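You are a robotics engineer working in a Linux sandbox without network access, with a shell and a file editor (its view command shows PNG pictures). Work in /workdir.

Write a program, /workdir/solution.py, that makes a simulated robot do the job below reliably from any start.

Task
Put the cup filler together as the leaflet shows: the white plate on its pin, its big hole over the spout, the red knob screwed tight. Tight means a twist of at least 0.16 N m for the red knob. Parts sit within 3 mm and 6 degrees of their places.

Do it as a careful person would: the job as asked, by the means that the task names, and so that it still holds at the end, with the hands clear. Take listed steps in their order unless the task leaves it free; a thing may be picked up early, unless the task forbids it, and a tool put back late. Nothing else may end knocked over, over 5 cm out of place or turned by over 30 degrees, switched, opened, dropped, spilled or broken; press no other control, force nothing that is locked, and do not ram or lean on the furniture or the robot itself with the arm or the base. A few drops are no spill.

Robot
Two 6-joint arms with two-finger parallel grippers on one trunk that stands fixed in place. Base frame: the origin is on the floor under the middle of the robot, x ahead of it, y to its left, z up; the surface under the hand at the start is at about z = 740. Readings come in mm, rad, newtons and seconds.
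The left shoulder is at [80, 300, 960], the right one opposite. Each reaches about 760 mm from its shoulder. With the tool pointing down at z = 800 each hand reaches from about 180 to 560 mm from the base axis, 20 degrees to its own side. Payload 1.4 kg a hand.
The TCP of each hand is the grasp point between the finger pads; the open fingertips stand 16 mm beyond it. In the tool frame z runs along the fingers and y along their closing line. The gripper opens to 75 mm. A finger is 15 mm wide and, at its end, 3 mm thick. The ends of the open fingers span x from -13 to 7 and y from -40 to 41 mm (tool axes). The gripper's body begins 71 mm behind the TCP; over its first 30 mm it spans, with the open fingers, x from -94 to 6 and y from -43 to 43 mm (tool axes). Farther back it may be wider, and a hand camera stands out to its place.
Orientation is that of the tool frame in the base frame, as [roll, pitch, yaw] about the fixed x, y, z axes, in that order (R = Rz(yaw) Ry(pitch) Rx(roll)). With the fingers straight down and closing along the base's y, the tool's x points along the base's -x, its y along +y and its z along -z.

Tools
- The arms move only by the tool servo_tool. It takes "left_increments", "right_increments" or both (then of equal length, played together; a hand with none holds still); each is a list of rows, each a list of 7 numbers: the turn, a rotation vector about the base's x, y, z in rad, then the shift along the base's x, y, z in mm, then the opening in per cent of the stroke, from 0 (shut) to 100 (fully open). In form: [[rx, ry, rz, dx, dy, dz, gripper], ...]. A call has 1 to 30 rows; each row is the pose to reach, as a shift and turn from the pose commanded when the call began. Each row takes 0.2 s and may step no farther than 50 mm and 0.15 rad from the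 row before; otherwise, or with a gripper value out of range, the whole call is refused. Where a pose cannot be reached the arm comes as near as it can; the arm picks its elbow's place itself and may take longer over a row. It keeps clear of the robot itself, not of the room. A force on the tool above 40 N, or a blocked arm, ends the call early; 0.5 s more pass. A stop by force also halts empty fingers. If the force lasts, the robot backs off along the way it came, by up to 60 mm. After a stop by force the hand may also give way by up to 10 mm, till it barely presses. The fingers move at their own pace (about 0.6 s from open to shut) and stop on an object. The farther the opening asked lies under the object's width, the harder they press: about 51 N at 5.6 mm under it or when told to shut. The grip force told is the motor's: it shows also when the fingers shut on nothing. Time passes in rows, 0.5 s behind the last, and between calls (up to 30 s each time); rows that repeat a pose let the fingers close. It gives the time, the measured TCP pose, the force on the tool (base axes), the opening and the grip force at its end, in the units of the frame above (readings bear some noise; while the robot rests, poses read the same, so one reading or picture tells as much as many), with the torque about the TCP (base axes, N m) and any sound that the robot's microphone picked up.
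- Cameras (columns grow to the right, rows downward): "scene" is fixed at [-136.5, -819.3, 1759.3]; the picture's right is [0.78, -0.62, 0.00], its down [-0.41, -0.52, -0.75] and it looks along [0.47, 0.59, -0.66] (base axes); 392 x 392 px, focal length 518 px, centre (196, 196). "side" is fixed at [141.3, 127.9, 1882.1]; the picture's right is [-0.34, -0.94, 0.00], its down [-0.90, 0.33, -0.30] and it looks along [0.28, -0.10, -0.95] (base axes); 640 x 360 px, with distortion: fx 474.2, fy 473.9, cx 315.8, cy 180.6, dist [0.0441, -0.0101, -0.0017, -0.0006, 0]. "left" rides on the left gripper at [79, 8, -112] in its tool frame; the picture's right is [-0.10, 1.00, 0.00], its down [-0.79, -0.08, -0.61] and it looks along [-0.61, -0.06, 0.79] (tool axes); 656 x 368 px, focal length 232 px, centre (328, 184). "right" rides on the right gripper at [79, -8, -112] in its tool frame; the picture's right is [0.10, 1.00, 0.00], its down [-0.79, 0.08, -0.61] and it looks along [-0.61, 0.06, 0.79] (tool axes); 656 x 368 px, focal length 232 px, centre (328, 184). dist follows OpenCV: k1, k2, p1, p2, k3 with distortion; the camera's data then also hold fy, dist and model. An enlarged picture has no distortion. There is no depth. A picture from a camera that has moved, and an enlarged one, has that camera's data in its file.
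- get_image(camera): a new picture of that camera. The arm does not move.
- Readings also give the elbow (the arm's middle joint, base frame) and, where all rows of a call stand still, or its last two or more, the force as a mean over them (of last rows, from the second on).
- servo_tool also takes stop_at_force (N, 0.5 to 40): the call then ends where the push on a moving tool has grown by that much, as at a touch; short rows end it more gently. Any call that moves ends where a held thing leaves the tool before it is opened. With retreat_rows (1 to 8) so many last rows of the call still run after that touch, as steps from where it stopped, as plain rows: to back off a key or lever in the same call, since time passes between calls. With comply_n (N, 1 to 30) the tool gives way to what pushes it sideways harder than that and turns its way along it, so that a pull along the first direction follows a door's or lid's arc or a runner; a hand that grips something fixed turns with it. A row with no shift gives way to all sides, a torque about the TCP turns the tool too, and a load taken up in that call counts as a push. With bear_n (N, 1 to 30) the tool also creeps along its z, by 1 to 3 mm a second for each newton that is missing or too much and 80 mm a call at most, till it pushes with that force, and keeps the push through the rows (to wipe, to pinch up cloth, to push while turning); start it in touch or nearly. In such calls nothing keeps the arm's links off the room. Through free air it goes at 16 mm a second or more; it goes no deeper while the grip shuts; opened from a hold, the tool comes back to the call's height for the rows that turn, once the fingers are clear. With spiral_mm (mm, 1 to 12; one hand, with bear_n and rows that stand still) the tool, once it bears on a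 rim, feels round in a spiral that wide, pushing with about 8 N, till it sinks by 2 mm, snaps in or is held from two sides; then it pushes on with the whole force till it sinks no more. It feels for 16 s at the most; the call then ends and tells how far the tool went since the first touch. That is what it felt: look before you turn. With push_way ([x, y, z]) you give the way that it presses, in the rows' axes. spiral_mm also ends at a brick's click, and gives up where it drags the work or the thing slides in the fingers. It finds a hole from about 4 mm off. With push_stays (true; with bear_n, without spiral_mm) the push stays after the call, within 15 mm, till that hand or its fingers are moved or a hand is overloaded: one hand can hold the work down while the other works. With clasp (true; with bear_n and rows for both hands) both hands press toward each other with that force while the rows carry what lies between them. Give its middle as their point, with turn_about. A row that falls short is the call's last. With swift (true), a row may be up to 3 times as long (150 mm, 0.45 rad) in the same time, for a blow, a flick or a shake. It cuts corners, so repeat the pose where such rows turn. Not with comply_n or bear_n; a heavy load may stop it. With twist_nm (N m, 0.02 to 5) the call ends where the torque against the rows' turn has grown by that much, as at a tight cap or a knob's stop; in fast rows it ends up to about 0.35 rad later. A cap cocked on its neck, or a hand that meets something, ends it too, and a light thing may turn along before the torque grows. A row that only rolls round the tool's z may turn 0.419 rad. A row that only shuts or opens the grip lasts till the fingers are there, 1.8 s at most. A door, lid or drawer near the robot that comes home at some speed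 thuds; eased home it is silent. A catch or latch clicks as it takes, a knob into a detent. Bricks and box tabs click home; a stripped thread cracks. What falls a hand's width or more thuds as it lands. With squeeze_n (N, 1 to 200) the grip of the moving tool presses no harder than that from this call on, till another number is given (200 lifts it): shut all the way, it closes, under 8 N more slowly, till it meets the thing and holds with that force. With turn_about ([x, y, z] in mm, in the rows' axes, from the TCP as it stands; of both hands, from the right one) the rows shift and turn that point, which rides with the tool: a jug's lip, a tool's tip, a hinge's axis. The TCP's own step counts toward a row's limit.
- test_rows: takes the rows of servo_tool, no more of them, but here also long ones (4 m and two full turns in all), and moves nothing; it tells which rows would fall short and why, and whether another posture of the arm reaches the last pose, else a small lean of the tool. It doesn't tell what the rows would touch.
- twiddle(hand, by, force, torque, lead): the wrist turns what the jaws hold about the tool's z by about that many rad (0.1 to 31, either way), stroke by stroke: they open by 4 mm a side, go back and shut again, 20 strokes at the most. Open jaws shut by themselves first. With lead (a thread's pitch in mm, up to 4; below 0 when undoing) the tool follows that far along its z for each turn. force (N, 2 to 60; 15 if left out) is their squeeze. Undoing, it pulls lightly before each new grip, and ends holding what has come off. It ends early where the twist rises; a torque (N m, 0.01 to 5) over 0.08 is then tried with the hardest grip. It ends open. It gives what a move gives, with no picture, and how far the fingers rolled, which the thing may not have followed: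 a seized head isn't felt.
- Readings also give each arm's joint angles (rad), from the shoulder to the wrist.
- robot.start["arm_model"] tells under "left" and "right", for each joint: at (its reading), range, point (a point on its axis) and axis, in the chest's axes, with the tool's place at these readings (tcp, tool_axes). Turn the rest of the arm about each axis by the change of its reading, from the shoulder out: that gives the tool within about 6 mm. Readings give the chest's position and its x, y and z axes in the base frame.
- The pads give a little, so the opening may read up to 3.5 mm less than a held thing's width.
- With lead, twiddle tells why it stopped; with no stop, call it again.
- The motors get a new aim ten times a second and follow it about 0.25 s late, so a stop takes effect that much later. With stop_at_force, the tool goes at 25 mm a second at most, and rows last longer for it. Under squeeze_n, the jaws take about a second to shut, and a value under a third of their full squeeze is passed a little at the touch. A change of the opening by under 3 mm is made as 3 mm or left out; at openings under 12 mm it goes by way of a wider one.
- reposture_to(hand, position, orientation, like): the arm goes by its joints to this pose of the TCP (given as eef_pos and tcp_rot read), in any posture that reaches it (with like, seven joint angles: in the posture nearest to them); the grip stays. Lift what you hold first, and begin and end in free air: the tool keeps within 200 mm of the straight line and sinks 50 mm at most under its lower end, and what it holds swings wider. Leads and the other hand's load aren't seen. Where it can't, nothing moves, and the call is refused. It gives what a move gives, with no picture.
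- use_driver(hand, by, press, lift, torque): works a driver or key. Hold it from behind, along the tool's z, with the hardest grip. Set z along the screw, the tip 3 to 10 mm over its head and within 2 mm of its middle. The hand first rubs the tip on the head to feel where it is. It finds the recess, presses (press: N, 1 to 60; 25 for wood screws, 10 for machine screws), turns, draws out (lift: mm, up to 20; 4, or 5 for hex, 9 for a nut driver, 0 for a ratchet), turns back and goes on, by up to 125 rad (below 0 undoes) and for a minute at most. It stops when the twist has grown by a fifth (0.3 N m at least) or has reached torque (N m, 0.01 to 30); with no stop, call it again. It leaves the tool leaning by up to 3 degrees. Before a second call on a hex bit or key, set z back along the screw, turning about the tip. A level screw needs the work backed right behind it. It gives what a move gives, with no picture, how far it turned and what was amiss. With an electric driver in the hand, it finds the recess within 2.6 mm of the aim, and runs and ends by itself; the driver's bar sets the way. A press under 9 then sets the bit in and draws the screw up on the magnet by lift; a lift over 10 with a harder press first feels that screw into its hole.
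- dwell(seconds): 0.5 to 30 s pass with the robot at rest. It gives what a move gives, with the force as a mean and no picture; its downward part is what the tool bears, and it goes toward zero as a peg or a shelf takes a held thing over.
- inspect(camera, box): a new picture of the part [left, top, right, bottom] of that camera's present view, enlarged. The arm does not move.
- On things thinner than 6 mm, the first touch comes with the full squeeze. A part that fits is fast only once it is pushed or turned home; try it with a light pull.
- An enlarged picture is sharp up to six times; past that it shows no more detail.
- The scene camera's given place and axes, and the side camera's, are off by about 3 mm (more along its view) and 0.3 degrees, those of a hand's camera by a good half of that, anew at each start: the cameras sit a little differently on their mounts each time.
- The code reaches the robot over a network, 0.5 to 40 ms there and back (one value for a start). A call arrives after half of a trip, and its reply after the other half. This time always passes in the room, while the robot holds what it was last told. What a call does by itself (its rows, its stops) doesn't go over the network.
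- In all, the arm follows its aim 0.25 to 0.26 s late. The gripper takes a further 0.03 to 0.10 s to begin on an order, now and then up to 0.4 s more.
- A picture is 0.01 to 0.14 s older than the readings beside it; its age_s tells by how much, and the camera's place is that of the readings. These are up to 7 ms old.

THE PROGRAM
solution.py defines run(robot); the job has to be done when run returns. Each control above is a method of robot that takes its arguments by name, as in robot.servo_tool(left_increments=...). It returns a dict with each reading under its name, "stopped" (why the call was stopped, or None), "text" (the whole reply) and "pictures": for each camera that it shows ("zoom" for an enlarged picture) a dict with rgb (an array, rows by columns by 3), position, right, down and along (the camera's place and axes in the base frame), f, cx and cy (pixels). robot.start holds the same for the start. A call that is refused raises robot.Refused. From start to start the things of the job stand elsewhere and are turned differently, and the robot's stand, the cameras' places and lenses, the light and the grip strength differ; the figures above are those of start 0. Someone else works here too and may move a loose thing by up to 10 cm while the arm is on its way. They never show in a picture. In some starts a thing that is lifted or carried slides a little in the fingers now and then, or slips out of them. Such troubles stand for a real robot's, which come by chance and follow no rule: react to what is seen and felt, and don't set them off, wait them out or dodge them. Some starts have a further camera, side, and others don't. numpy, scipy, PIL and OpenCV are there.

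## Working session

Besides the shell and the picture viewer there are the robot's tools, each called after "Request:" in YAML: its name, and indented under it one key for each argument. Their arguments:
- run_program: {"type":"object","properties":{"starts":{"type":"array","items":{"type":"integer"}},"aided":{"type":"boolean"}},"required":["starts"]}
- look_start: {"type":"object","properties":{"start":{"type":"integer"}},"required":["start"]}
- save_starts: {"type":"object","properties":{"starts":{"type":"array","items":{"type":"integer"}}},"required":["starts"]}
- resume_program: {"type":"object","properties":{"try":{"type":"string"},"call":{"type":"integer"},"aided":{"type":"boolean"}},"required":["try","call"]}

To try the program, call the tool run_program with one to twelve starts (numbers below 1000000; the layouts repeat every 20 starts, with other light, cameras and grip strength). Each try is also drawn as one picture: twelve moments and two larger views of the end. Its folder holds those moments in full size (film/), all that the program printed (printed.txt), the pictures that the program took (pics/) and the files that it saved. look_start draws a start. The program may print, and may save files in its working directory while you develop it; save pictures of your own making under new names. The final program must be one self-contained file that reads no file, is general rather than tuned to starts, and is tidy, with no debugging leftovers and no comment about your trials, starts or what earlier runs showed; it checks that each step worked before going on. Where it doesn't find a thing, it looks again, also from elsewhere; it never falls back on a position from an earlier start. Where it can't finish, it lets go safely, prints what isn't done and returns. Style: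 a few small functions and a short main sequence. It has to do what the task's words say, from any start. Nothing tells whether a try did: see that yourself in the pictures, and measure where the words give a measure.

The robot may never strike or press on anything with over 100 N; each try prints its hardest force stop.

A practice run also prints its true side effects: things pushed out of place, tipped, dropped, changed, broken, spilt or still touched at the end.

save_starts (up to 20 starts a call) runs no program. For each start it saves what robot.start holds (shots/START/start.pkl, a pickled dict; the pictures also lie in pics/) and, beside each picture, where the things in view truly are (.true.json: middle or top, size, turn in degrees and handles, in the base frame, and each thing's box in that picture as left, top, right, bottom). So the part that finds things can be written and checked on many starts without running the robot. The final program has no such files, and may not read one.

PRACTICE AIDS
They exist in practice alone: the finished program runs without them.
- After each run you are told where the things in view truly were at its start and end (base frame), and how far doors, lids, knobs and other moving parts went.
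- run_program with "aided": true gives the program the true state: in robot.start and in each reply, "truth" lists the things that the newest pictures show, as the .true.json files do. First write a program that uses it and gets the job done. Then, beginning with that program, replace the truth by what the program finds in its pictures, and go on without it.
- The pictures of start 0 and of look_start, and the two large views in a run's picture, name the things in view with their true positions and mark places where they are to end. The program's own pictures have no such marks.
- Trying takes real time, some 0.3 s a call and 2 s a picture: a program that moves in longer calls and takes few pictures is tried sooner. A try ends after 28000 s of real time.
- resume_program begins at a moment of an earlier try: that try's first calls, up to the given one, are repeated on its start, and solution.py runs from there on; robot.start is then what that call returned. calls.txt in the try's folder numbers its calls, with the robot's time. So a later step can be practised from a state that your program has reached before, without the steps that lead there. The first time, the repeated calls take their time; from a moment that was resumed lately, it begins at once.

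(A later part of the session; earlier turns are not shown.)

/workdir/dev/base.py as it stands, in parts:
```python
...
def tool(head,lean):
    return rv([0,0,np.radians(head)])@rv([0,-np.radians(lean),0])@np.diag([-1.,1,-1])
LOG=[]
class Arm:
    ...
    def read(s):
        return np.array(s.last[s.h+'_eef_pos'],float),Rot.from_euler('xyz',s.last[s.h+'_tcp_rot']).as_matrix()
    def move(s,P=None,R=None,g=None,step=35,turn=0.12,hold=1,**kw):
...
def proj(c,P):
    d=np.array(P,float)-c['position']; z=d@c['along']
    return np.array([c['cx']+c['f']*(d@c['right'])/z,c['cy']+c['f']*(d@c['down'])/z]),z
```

Request:
run_program:
  starts: [0]
  aided: true

```text
start 0: the program ran to its end; ended at 16 s after 28 calls; force stops 0; side effects: none; picture: runs/003_start0/film.png
truly, at the start (base frame, mm): orange spout middle [453.0, 249.0, 768.0], turned -100.0 degrees; white slide plate middle [600.0, 279.0, 751.0], turned -81.0 degrees; cup wheel middle [559.0, -193.0, 751.0], turned -91.0 degrees; blue dosing cup middle [426.0, -93.0, 758.0], turned -121.0 degrees; blue dosing cup middle [433.0, -192.0, 758.0], turned -78.0 degrees; blue dosing cup middle [413.0, -316.0, 758.0], turned -74.0 degrees; blue dosing cup middle [503.0, -333.0, 758.0], turned -113.0 degrees; black bridge middle [549.0, 451.0, 752.0], turned 18.0 degrees; steel hopper middle [614.0, -349.0, 786.0], turned -81.0 degrees; red knob middle [353.0, 178.0, 750.0], turned -96.0 degrees; blue clamp frame middle [555.0, -540.0, 758.0], turned -90.0 degrees; thumb nut middle [455.0, -580.0, 746.0], turned -90.0 degrees; frame rest middle [555.0, -540.0, 748.0], turned -90.0 degrees
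truly, at the end (base frame, mm): orange spout middle [453.0, 249.0, 768.0], turned -100.0 degrees; white slide plate middle [600.0, 279.0, 751.0], turned -81.0 degrees; cup wheel middle [559.0, -193.0, 751.0], turned -91.0 degrees; blue dosing cup middle [426.0, -93.0, 758.0], turned -121.0 degrees; blue dosing cup middle [433.0, -192.0, 758.0], turned -78.0 degrees; blue dosing cup middle [413.0, -316.0, 758.0], turned -74.0 degrees; blue dosing cup middle [503.0, -333.0, 758.0], turned -113.0 degrees; black bridge middle [549.0, 451.0, 752.0], turned 18.0 degrees; steel hopper middle [614.0, -349.0, 786.0], turned -81.0 degrees; red knob middle [353.0, 178.0, 750.0], turned -96.0 degrees; thumb nut middle [455.0, -580.0, 746.0], turned -90.0 degrees; blue clamp frame middle [555.0, -540.0, 758.0], turned -90.0 degrees; frame rest middle [555.0, -540.0, 748.0], turned -90.0 degrees; cup filler leaflet middle [830.0, 141.0, 873.0], turned -86.0 degrees
right cmd [ 330. -420. 1000.] err [ 8.2 -4.3 -3. ] [-1.01 -1.93  0.17] F [-3.0, 1.8, -3.5] gap 75.0 None [] t 2.0
time: 2.0
left_eef_pos: [399.8, 300.9, 884.6]
left_tcp_rot: [3.138, 0.005, 3.14]
left_wrist_force: [0.6, 0.7, 0.1]
left_wrist_torque: [-0.02, 0.0, -0.03]
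left_finger_gap: 75.0
left_gripper_force: 0.1
left_joint angles: [0.0, 0.473, 0.0, 1.62, 1.044, 1.574, -0.002]
left_elbow: [200.1, 300.0, 1195.0]
right_eef_pos: [338.2, -424.3, 997.0]
right_tcp_rot: [3.14, 0.038, 2.621]
right_wrist_force: [-3.0, 1.8, -3.5]
right_wrist_torque: [-0.11, -0.28, 0.01]
right_finger_gap: 75.0
right_gripper_force: 0.1
right_joint angles: [-0.433, 0.26, 0.0, 1.456, 1.388, 1.573, 0.087]
right_elbow: [140.0, -337.1, 1215.0]
right joints allow a turn about the tool's z of: [1.92, -2.269]
chest position: [0.0, 0.0, 960.0]
chest axes: [[1.0, 0.0, 0.0], [0.0, 1.0, 0.0], [0.0, 0.0, 1.0]]
left cmd [ 330.  450. 1000.] err [ 0.1 -0.4 -0.6] [ 0.12  0.2  -0.12] F [-2.3, -1.3, -0.1] gap 75.0 None [] t 4.0
left cmd [430. 170. 930.] err [-0.5  0.7 -0.7] [ 0.14 -0.15  0.24] F [-2.9, 1.3, 0.1] gap 75.0 None [] t 7.1
taken
left cmd [400.  60. 920.] err [ 0.3 -0.2  0.2] [ 0.07 -0.08 -0.04] F [1.1, -0.7, 0.9] gap 75.0 None [] t 8.9
taken
left cmd [380.  60. 860.] err [-0.2 -0.2 -0.6] [-0.12  0.3  -0.01] F [2.3, -2.1, -1.0] gap 75.0 None [] t 10.3
taken
left cmd [480. 200. 880.] err [-1.2  0.3  0.2] [-0.17 -0.13  0.07] F [-0.9, 0.0, -1.1] gap 75.0 None [] t 13.3
taken
left cmd [ 450.  100. 1000.] err [  9.3  17.9 -26.8] [ -5.22  -5.72 -10.82] F [-5.9, 2.3, -2.7] gap 75.0 None [] t 15.7
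taken
```

```bash
cd /workdir; ls runs/003_start0/pics/*.png | xargs -n1 basename | tr '\n' ' '; cat > dev/mont.py <<'E'
import sys
from PIL import Image, ImageDraw
def mont(files,out,n=2,scale=1.0):
    ims=[Image.open(f).convert('RGB') for f in files]
    w=max(i.size[0] for i in ims); h=max(i.size[1] for i in ims)
    W=Image.new('RGB',(w*n,h*((len(ims)+n-1)//n)))
    for i,m in enumerate(ims):
        ImageDraw.Draw(m).text((3,3),files[i].split('/')[-1],fill=(255,0,0)); W.paste(m,((i%n)*w,(i//n)*h))
    if scale!=1: W=W.resize((int(W.size[0]*scale),int(W.size[1]*scale)),Image.LANCZOS)
    W.save(out)
if __name__=='__main__':
    mont(sys.argv[3:],'/workdir/pics/m.png',int(sys.argv[1]),float(sys.argv[2]))
E
python3 dev/mont.py 3 1 $(ls runs/003_start0/pics/*.png | tail -n +11)
```

```text
000_left.png 000_right.png 000_scene.png 000_side.png 003_side.png 004_zoom.png 005_zoom.png 006_scene.png 007_zoom.png 008_zoom.png 010_left.png 011_zoom.png 012_zoom.png 014_left.png 015_zoom.png 016_zoom.png 019_left.png 020_zoom.png 021_zoom.png 023_left.png 024_zoom.png 025_zoom.png 028_left.png 029_zoom.png 030_zoom.png 
```

View /workdir/pics/m.png

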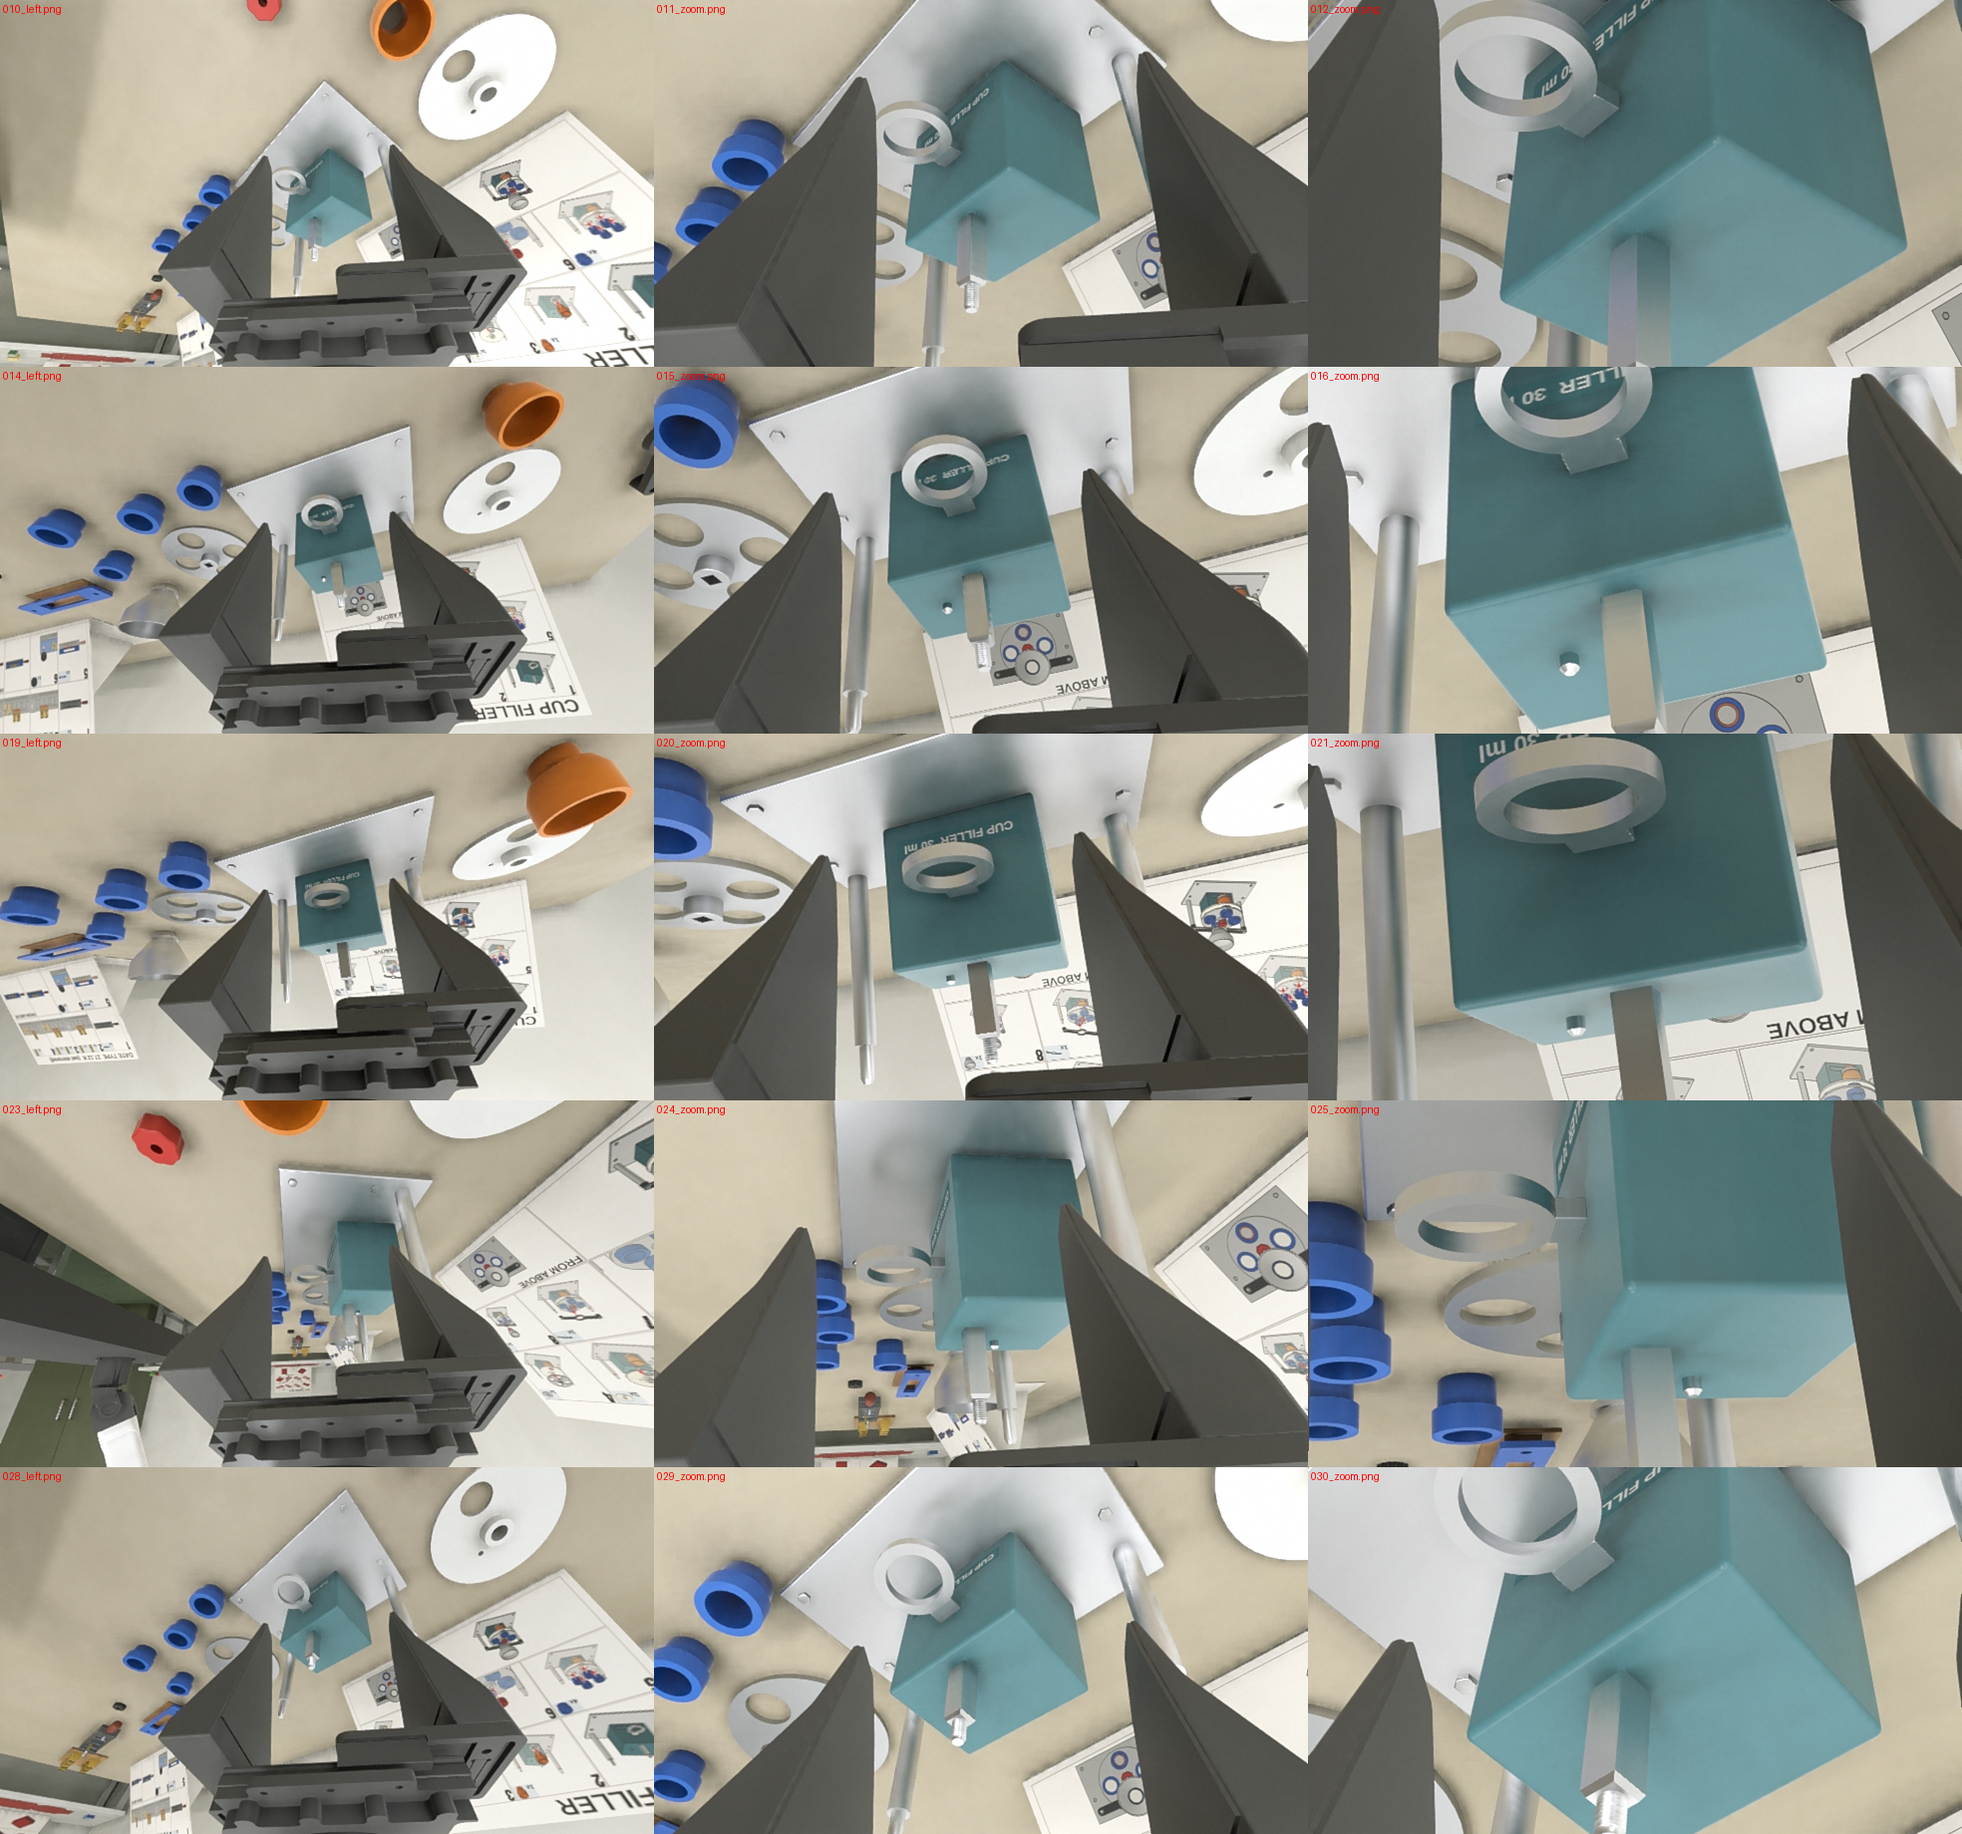

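```bash
cd /workdir; python3 dev/mont.py 2 1.4 runs/003_start0/pics/00{4,5,7,8}_zoom.png
```

```text
(no output)
```

View /workdir/pics/m.png

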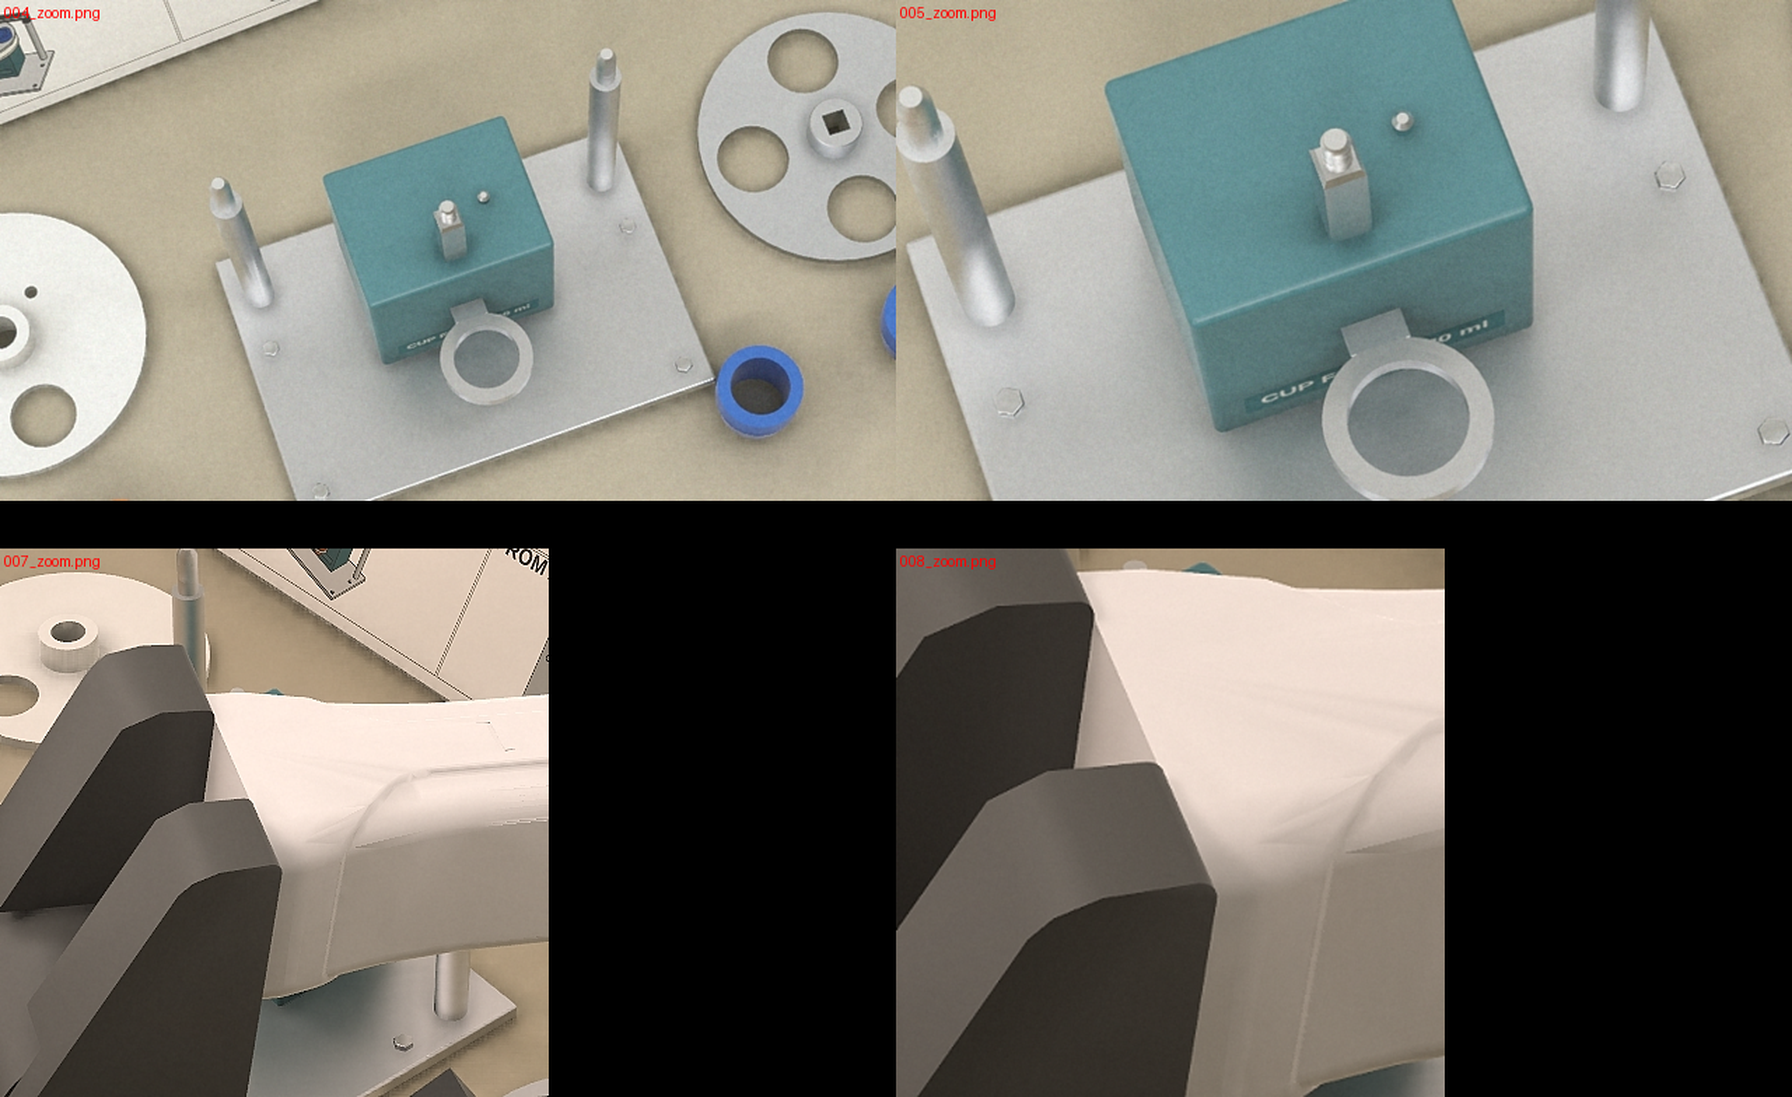

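```bash
cd /workdir; cat >> dev/base.py <<'E'
def zoom(robot,cam,c,P,rad):
    uv,z=proj(c,P); r=c['f']*rad/z
    h,w=c['rgb'].shape[:2]
    rx=r*w/h
    box=[max(0,uv[0]-rx),max(0,uv[1]-r),min(w,uv[0]+rx),min(h,uv[1]+r)]
    o=robot.inspect(camera=cam,box=[int(x) for x in box]); return o
def view(arm,P,head,lean,dist,rad,off=20):
    R=tool(head,lean); a=np.radians(off)
    cam=np.array(P,float)-dist*(R@[-np.sin(a),0,np.cos(a)])
    tcp=cam-R@[79,0,-112]
    arm.move(tcp,R,hold=3)
    o=arm.r.get_image(camera=arm.h); c=o['pictures'][arm.h]
    LOG.append(o)
    LOG.append(zoom(arm.r,arm.h,c,P,rad))
E
cat dev/base.py > solution.py; cat >> solution.py <<'E'
def run(robot):
    L=Arm(robot,'left'); R=Arm(robot,'right')
    view(L,[353,178,750],-20,0,190,36)
    view(L,[353,178,750],-20,40,190,36)
    L.move(L.P+[0,0,120])
    view(L,[453,249,768],0,0,210,55)
    view(L,[453,249,768],0,45,230,55)
    L.move(L.P+[0,0,80])
    view(L,[600,279,751],0,15,230,75)
    view(L,[600,279,751],0,42,230,55)
    L.move(L.P+[0,0,80])
    view(L,[549,451,752],60,10,230,85)
    view(L,[549,451,752],70,42,230,85)
    L.move(L.P+[0,0,80])
    view(R,[413,-316,758],0,0,200,45)
    view(R,[413,-316,758],0,45,200,45)
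    R.move(R.P+[0,0,120])
    view(R,[559,-193,751],10,10,230,75)
    view(R,[559,-193,751],10,35,230,55)
    R.move(R.P+[0,0,80])
    view(R,[614,-349,790],0,15,260,80)
    view(R,[614,-349,790],-20,50,260,80)
    R.move([330,-330,900],tool(-10,0))
    L.move([280,380,900],tool(10,0))
    for g in [100,75,60,45,30,15,0]:
        R.move(g=g,hold=5); L.move(g=g,hold=5)
        LOG.append(robot.get_image(camera='left'));LOG.append(robot.get_image(camera='right'))
    pickle.dump(LOG,open('log.pkl','wb'))
E
```

```text
(no output)
```

Request:
run_program:
  starts: [0]
  aided: true

```text
start 0: the program ran to its end; ended at 74 s after 78 calls; force stops 0; side effects: none; picture: runs/004_start0/film.png
truly, at the start (base frame, mm): orange spout middle [453.0, 249.0, 768.0], turned -100.0 degrees; white slide plate middle [600.0, 279.0, 751.0], turned -81.0 degrees; cup wheel middle [559.0, -193.0, 751.0], turned -91.0 degrees; blue dosing cup middle [426.0, -93.0, 758.0], turned -121.0 degrees; blue dosing cup middle [433.0, -192.0, 758.0], turned -78.0 degrees; blue dosing cup middle [413.0, -316.0, 758.0], turned -74.0 degrees; blue dosing cup middle [503.0, -333.0, 758.0], turned -113.0 degrees; black bridge middle [549.0, 451.0, 752.0], turned 18.0 degrees; steel hopper middle [614.0, -349.0, 786.0], turned -81.0 degrees; red knob middle [353.0, 178.0, 750.0], turned -96.0 degrees; blue clamp frame middle [555.0, -540.0, 758.0], turned -90.0 degrees; thumb nut middle [455.0, -580.0, 746.0], turned -90.0 degrees; frame rest middle [555.0, -540.0, 748.0], turned -90.0 degrees
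truly, at the end (base frame, mm): orange spout middle [453.0, 249.0, 768.0], turned -100.0 degrees; white slide plate middle [600.0, 279.0, 751.0], turned -81.0 degrees; cup wheel middle [559.0, -193.0, 751.0], turned -91.0 degrees; blue dosing cup middle [426.0, -93.0, 758.0], turned -121.0 degrees; blue dosing cup middle [433.0, -192.0, 758.0], turned -78.0 degrees; blue dosing cup middle [413.0, -316.0, 758.0], turned -74.0 degrees; blue dosing cup middle [503.0, -333.0, 758.0], turned -113.0 degrees; black bridge middle [549.0, 451.0, 752.0], turned 18.0 degrees; steel hopper middle [614.0, -349.0, 786.0], turned -81.0 degrees; red knob middle [353.0, 178.0, 750.0], turned -96.0 degrees; thumb nut middle [455.0, -580.0, 746.0], turned -90.0 degrees; blue clamp frame middle [555.0, -540.0, 758.0], turned -90.0 degrees; frame rest middle [555.0, -540.0, 748.0], turned -90.0 degrees
 [] t 29.3
right cmd [ 366.8 -316.   939.2] err [ 0.   1.  -0.4] [-0.06  0.08 -0.16] F [1.0, 0.1, -0.5] gap 75.0 None [] t 30.9
right cmd [ 541.5 -196.1  853.6] err [ 1.5  1.  -0.2] [ 0.07 -0.89 -0.01] F [-8.0, -1.7, -0.3] gap 75.0 None [] t 33.4
right cmd [ 500.5 -203.3  836.5] err [-1.3  0.6 -1. ] [-0.05  0.39  0.13] F [4.3, 1.6, -1.4] gap 75.0 None [] t 35.5
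right cmd [ 500.5 -203.3  916.5] err [-0.4  0.  -0.6] [0.01 0.11 0.14] F [0.5, 0.1, -1.7] gap 75.0 None [] t 36.8
right cmd [ 570.2 -349.   915.2] err [40.1 -3.7 10.2] [-0.92 -9.81 -0.02] F [-9.3, 0.9, -3.8] gap 75.0 None [] t 39.0
right cmd [ 512.8 -312.1  867.5] err [-4.4 -0.4 -4.1] [-0.09  1.71  0.24] F [4.8, -0.4, -1.1] gap 75.0 None [] t 41.4
right cmd [ 330. -330.  900.] err [ 0.1 -0.3  0.4] [-0.2   0.04 -0.29] F [-3.5, -0.1, 0.2] gap 75.0 None [] t 43.8
left cmd [280. 380. 900.] err [0.5 0.  0.8] [ 0.05 -0.11  0.29] F [1.8, 0.3, 0.0] gap 75.0 None [] t 46.7
right cmd [ 330. -330.  900.] err [ 0.3 -0.4  0.4] [-0.2   0.04 -0.29] F [-1.8, 0.4, 0.2] gap 75.0 None [] t 48.5
left cmd [280. 380. 900.] err [0.4 0.  0.8] [0.03 0.01 0.29] F [1.6, 1.3, -0.1] gap 75.0 None [] t 50.2
right cmd [ 330. -330.  900.] err [ 0.3 -0.3  0.5] [-0.2   0.04 -0.  ] F [-0.1, 0.0, -0.2] gap 56.0 None [] t 52.2
left cmd [280. 380. 900.] err [ 0.5 -0.2  0.7] [-0.03 -0.01  0.  ] F [-0.7, 0.2, -1.0] gap 56.0 None [] t 54.1
right cmd [ 330. -330.  900.] err [ 0.3 -0.2  0.5] [-0.2   0.04 -0.  ] F [0.2, 0.6, 0.0] gap 44.9 None [] t 56.1
left cmd [280. 380. 900.] err [ 0.5 -0.3  0.7] [-0.03 -0.01  0.  ] F [-0.2, 0.6, 0.3] gap 44.9 None [] t 58.1
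right cmd [ 330. -330.  900.] err [-0.1 -0.2  0.2] [-0.04 -0.11 -0.12] F [0.5, -0.4, -0.2] gap 34.0 None [] t 60.1
left cmd [280. 380. 900.] err [ 0.6 -0.3  0.7] [-0.03 -0.01  0.  ] F [0.5, -0.5, -0.2] gap 34.0 None [] t 62.0
right cmd [ 330. -330.  900.] err [-0.1 -0.1  0.7] [-0.04 -0.11 -0.  ] F [0.1, -0.8, -0.3] gap 23.0 None [] t 64.0
left cmd [280. 380. 900.] err [ 0.6 -0.4  0.7] [-0.03 -0.01  0.  ] F [-0.3, 0.8, 0.2] gap 23.0 None [] t 65.9
right cmd [ 330. -330.  900.] err [-0.1  0.   0.6] [-0.04 -0.11 -0.  ] F [0.6, 0.1, 0.9] gap 11.1 None [] t 67.9
left cmd [280. 380. 900.] err [ 0.6 -0.4  0.7] [-0.03 -0.01 -0.11] F [0.1, -0.3, -0.2] gap 11.1 None [] t 69.9
right cmd [ 330. -330.  900.] err [-0.1  0.1  0.6] [-0.04 -0.11 -0.  ] F [0.3, 0.6, -0.7] gap 0.0 None [] t 71.9
left cmd [280. 380. 900.] err [ 0.7 -0.4  0.7] [-0.03 -0.01 -0.11] F [-0.4, -0.6, 0.0] gap 0.0 None [] t 73.6
```

```bash
cd /workdir; ls runs/004_start0; F=($(ls runs/004_start0/pics/*zoom.png)); python3 dev/mont.py 3 1 ${F[@]}
```

```text
calls.txt
film
film.png
log.pkl
pics
printed.txt
solution.py
```

View /workdir/pics/m.png

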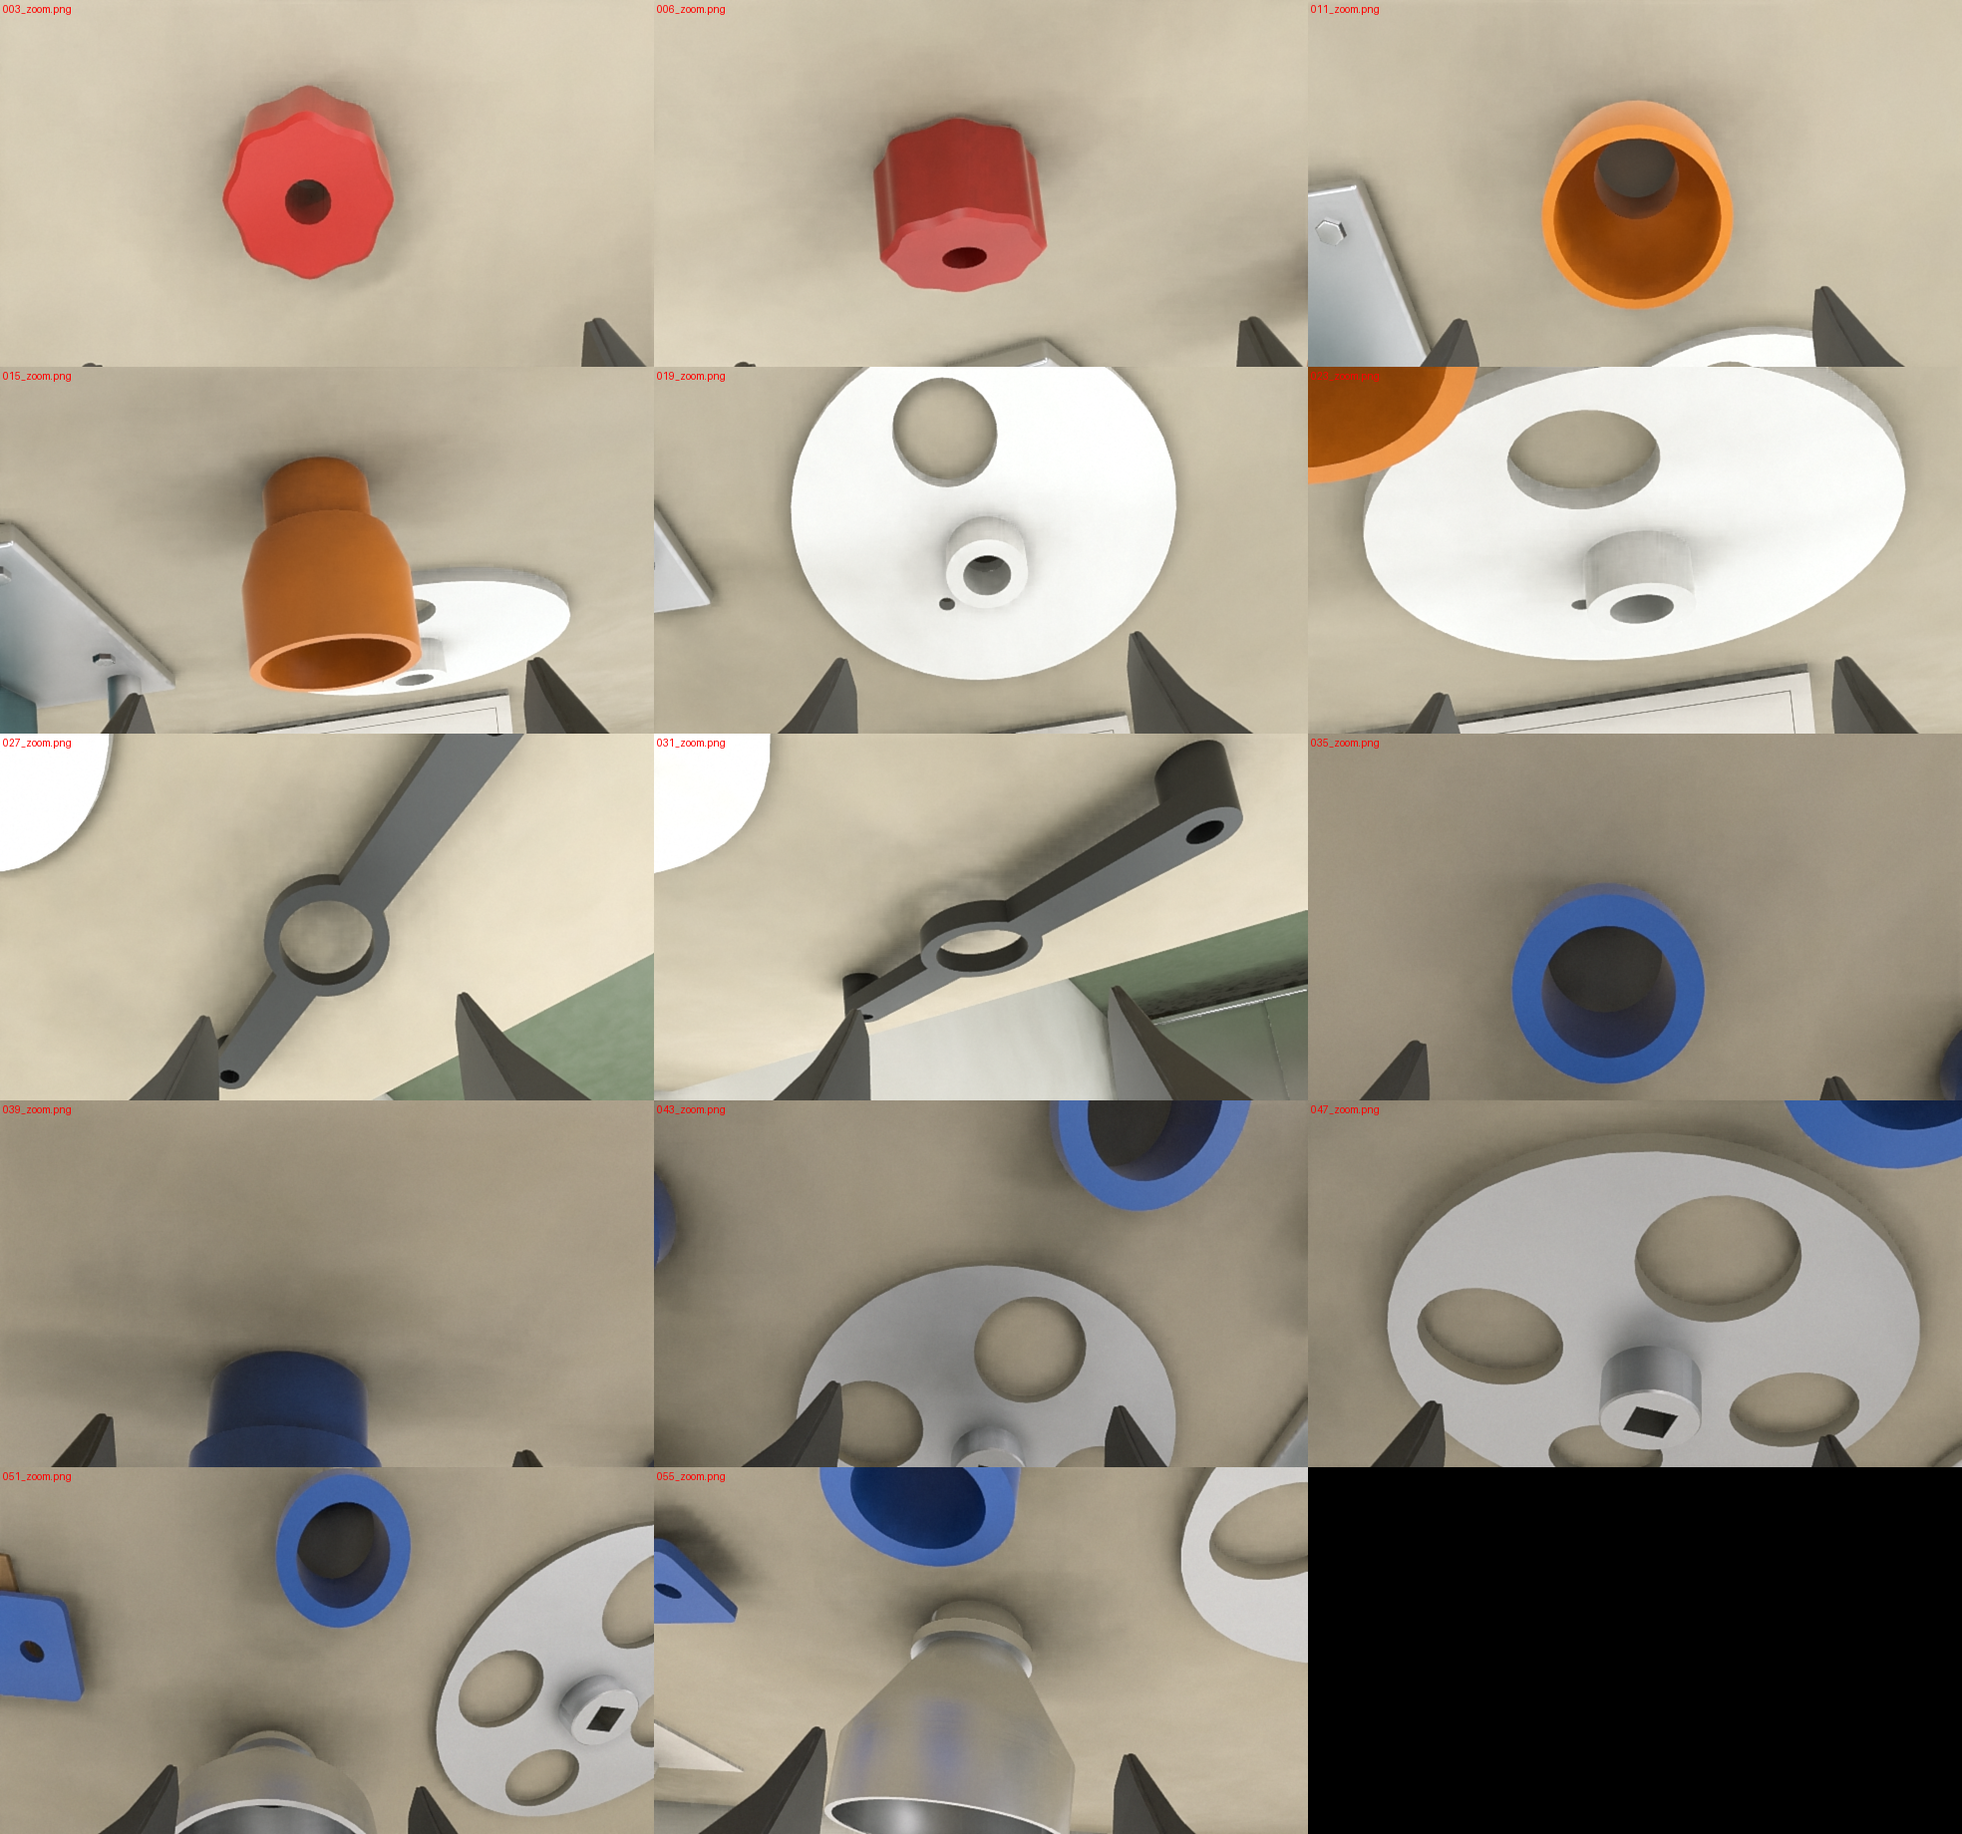

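```bash
cd /workdir; F=($(ls runs/004_start0/pics/*_left.png | tail -7)); G=($(ls runs/004_start0/pics/*_right.png | tail -7)); python3 dev/mont.py 3 1 ${F[0]} ${F[2]} ${F[4]} ${F[6]} ${G[0]} ${G[4]}
```

```text
(no output)
```

View /workdir/pics/m.png

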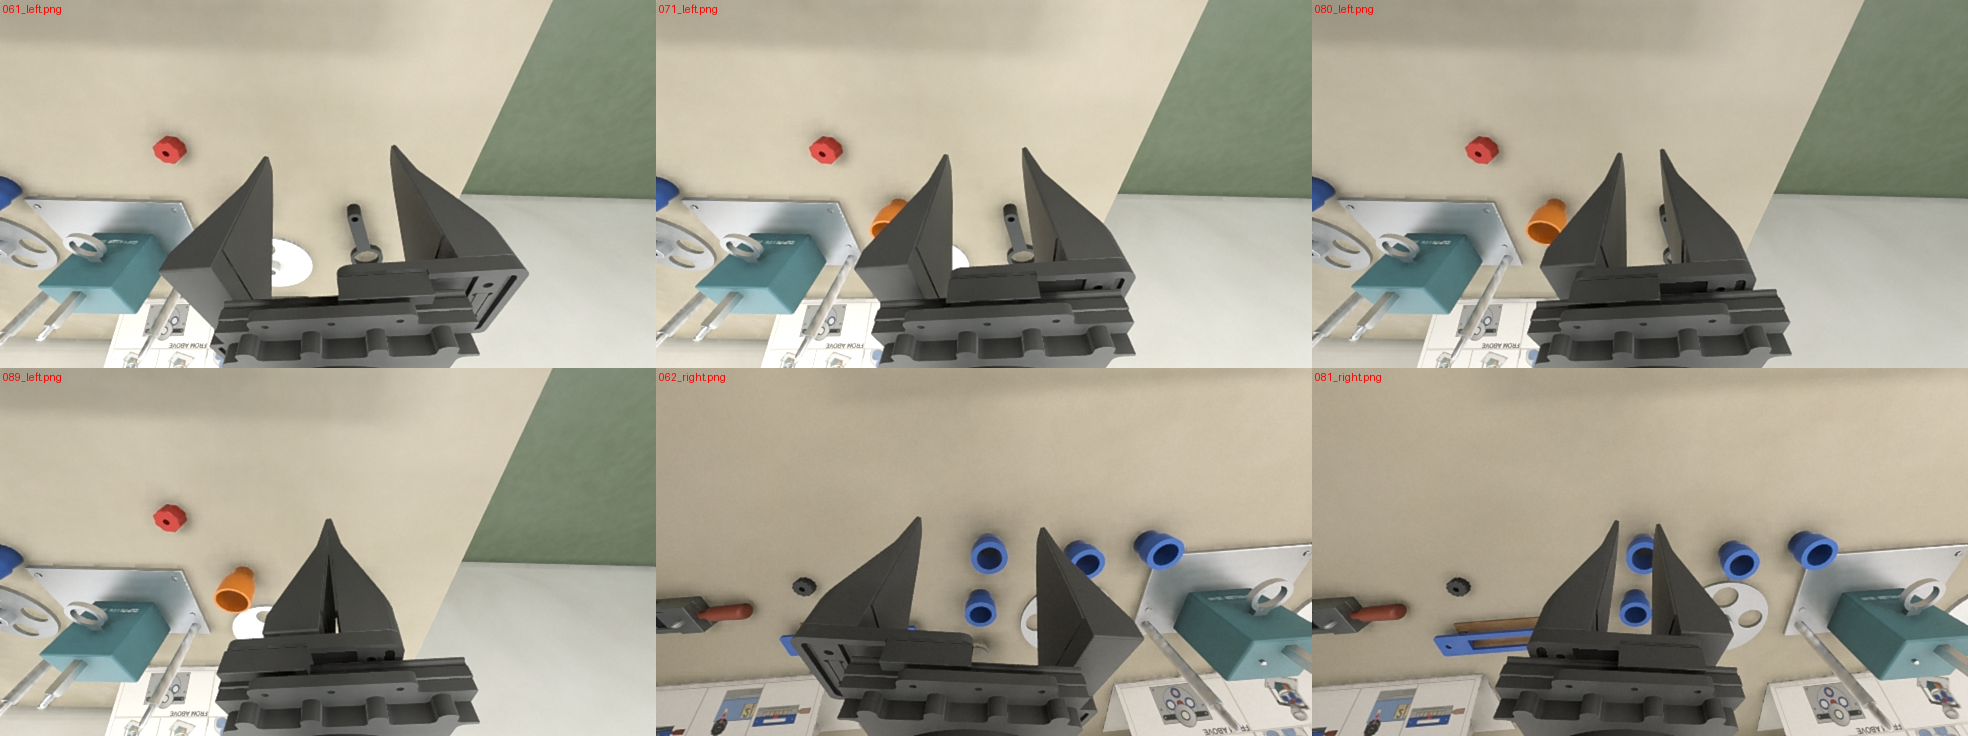

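```bash
cd /workdir; python3 - <<'E'
import json,numpy as np
c=json.load(open('/workdir/runs/003_start0/pics/004_zoom.json'))
p=np.array(c['position'])
def ray(u,v): return np.array(c['along'])+np.array(c['right'])*(u/1.4-c['cx'])/c['f']+np.array(c['down'])*(v/1.4-c['cy'])/c['f']
def bp(u,v,z):
    d=ray(u,v); return (p+d*(z-p[2])/d[2]).round(1)
def above(P,u,v):
    d=ray(u,v); t=(P[:2]-p[:2])@d[:2]/(d[:2]@d[:2]); return (p+d*t).round(1)
for n,u,v in [('TL',216,263),('TR',612,134),('BR',714,380),('b',271,348),('b',628,226),('b',684,365),('b',321,491)]: print(n,bp(u,v,746))
a=bp(385,364,746); print('boxFL',a,above(a,373,307)); a=bp(553,307,746); print('boxFR',a,above(a,553,243)); z=above(a,553,243)[2]
print(bp(324,175,z),bp(503,115,z),'pin',bp(484,196,z+7)); s=bp(453,252,z); print('shaft',s,above(s,447,207),above(s,448,217))
a=bp(260,297,746); print('post',a,above(a,226,206),above(a,220,183)); a=bp(601,180,746); print('post',a,above(a,605,78),above(a,606,54))
for z in (770,780,790): print(bp(487,358,z),bp(533,358,z),bp(520,358,z))
import glob
S=set()
for f in glob.glob('shots/*/pics/*.true.json'):
    for t in json.load(open(f))['things']: S.add((t['name'],tuple(t['size'])))
print(sorted(S))
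for f in ['000_left','000_right']:
    print(open(f'shots/0/pics/{f}.json').read())
import pickle
from scipy.spatial.transform import Rotation as Rot
for i in (0,1,2):
  s=pickle.load(open(f'shots/{i}/start.pkl','rb'))
  for h in('left','right'):
    R=Rot.from_euler('xyz',s[h+'_tcp_rot']).as_matrix(); c=s['pictures'][h]
    print(h,(R.T@(c['position']-s[h+'_eef_pos'])).round(2),(R.T@c['right']).round(4),(R.T@c['down']).round(4),(R.T@c['along']).round(4))
E
```

```text
TL [611.  158.9 746. ]
TR [608.6 -74.7 746. ]
BR [452.7 -75.8 746. ]
b [553.2 145.5 746. ]
b [553.2 -63.5 746. ]
b [466.4 -63.5 746. ]
b [466.8 145.  746. ]
boxFL [523.   89.8 746. ] [522.9  88.8 838.2]
boxFR [522.5  -7.8 746. ] [522.4  -8.  843.1]
[598.   89.7 843.1] [598.1  -8.  843.1] pin [556.   17.1 850.1]
shaft [535.3  41.4 843.1] [535.3  41.5 903.3] [535.3  41.6 890.5]
post [583.6 142.1 746. ] [583.6 141.7 877.8] [583.6 140.4 905.9]
post [584.4 -59.  746. ] [584.5 -58.7 877.5] [584.5 -58.6 904.6]
[499.4  38.2 770. ] [490.9  15.1 770. ] [493.3  21.6 770. ]
[496.2  39.  780. ] [487.8  16.1 780. ] [490.2  22.6 780. ]
[492.9  39.8 790. ] [484.6  17.1 790. ] [487.   23.5 790. ]
[('black bridge', (223.0, 56.0, 24.0)), ('blue clamp frame', (208.0, 42.0, 5.0)), ('blue dosing cup', (46.0, 46.0, 37.0)), ('cup filler leaflet', (420.0, 193.0, 265.0)), ('cup wheel', (152.0, 152.0, 22.0)), ('frame rest', (160.0, 60.0, 16.0)), ('orange spout', (51.0, 51.0, 57.0)), ('red knob', (32.0, 32.0, 20.0)), ('steel hopper', (97.0, 95.0, 92.0)), ('thumb nut', (28.0, 28.0, 12.0)), ('white slide plate', (152.0, 152.0, 22.0))]
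{"position": [320.4, 308.5, 996.4], "right": [0.0991, 0.9951, 0.0044], "down": [0.7844, -0.0808, 0.6151], "along": [0.6124, -0.0575, -0.7884], "f": 232.5, "cx": 328.0, "cy": 184.0, "age_s": 0.031}
{"position": [320.0, -308.2, 996.8], "right": [-0.0988, 0.9951, -0.0034], "down": [0.7822, 0.0797, 0.6179], "along": [0.6151, 0.0585, -0.7862], "f": 232.5, "cx": 328.0, "cy": 184.0, "age_s": 0.036}
left [  78.75    7.98 -112.27] [-9.750e-02  9.953e-01 -3.000e-04] [-0.7876 -0.0774 -0.6115] [-0.6085 -0.0594  0.7912]
right [  79.3    -7.48 -113.09] [ 0.0972  0.9953 -0.0011] [-0.7879  0.0763 -0.6111] [-0.6081  0.0604  0.7915]
left [  78.69    7.82 -112.24] [-9.690e-02  9.953e-01 -9.000e-04] [-0.7873 -0.0773 -0.6116] [-0.6088 -0.0586  0.7912]
right [  79.11   -7.28 -112.87] [ 0.0978  0.9953 -0.0011] [-0.7872  0.0767 -0.6119] [-0.6089  0.0607  0.791 ]
left [  79.39    7.94 -112.1 ] [-9.810e-02  9.952e-01 -4.000e-04] [-0.7877 -0.078  -0.6112] [-0.6082 -0.0596  0.7914]
right [  79.64   -7.74 -112.79] [9.810e-02 9.952e-01 2.000e-04] [-0.7868  0.0777 -0.6123] [-0.6094  0.0599  0.7906]
```

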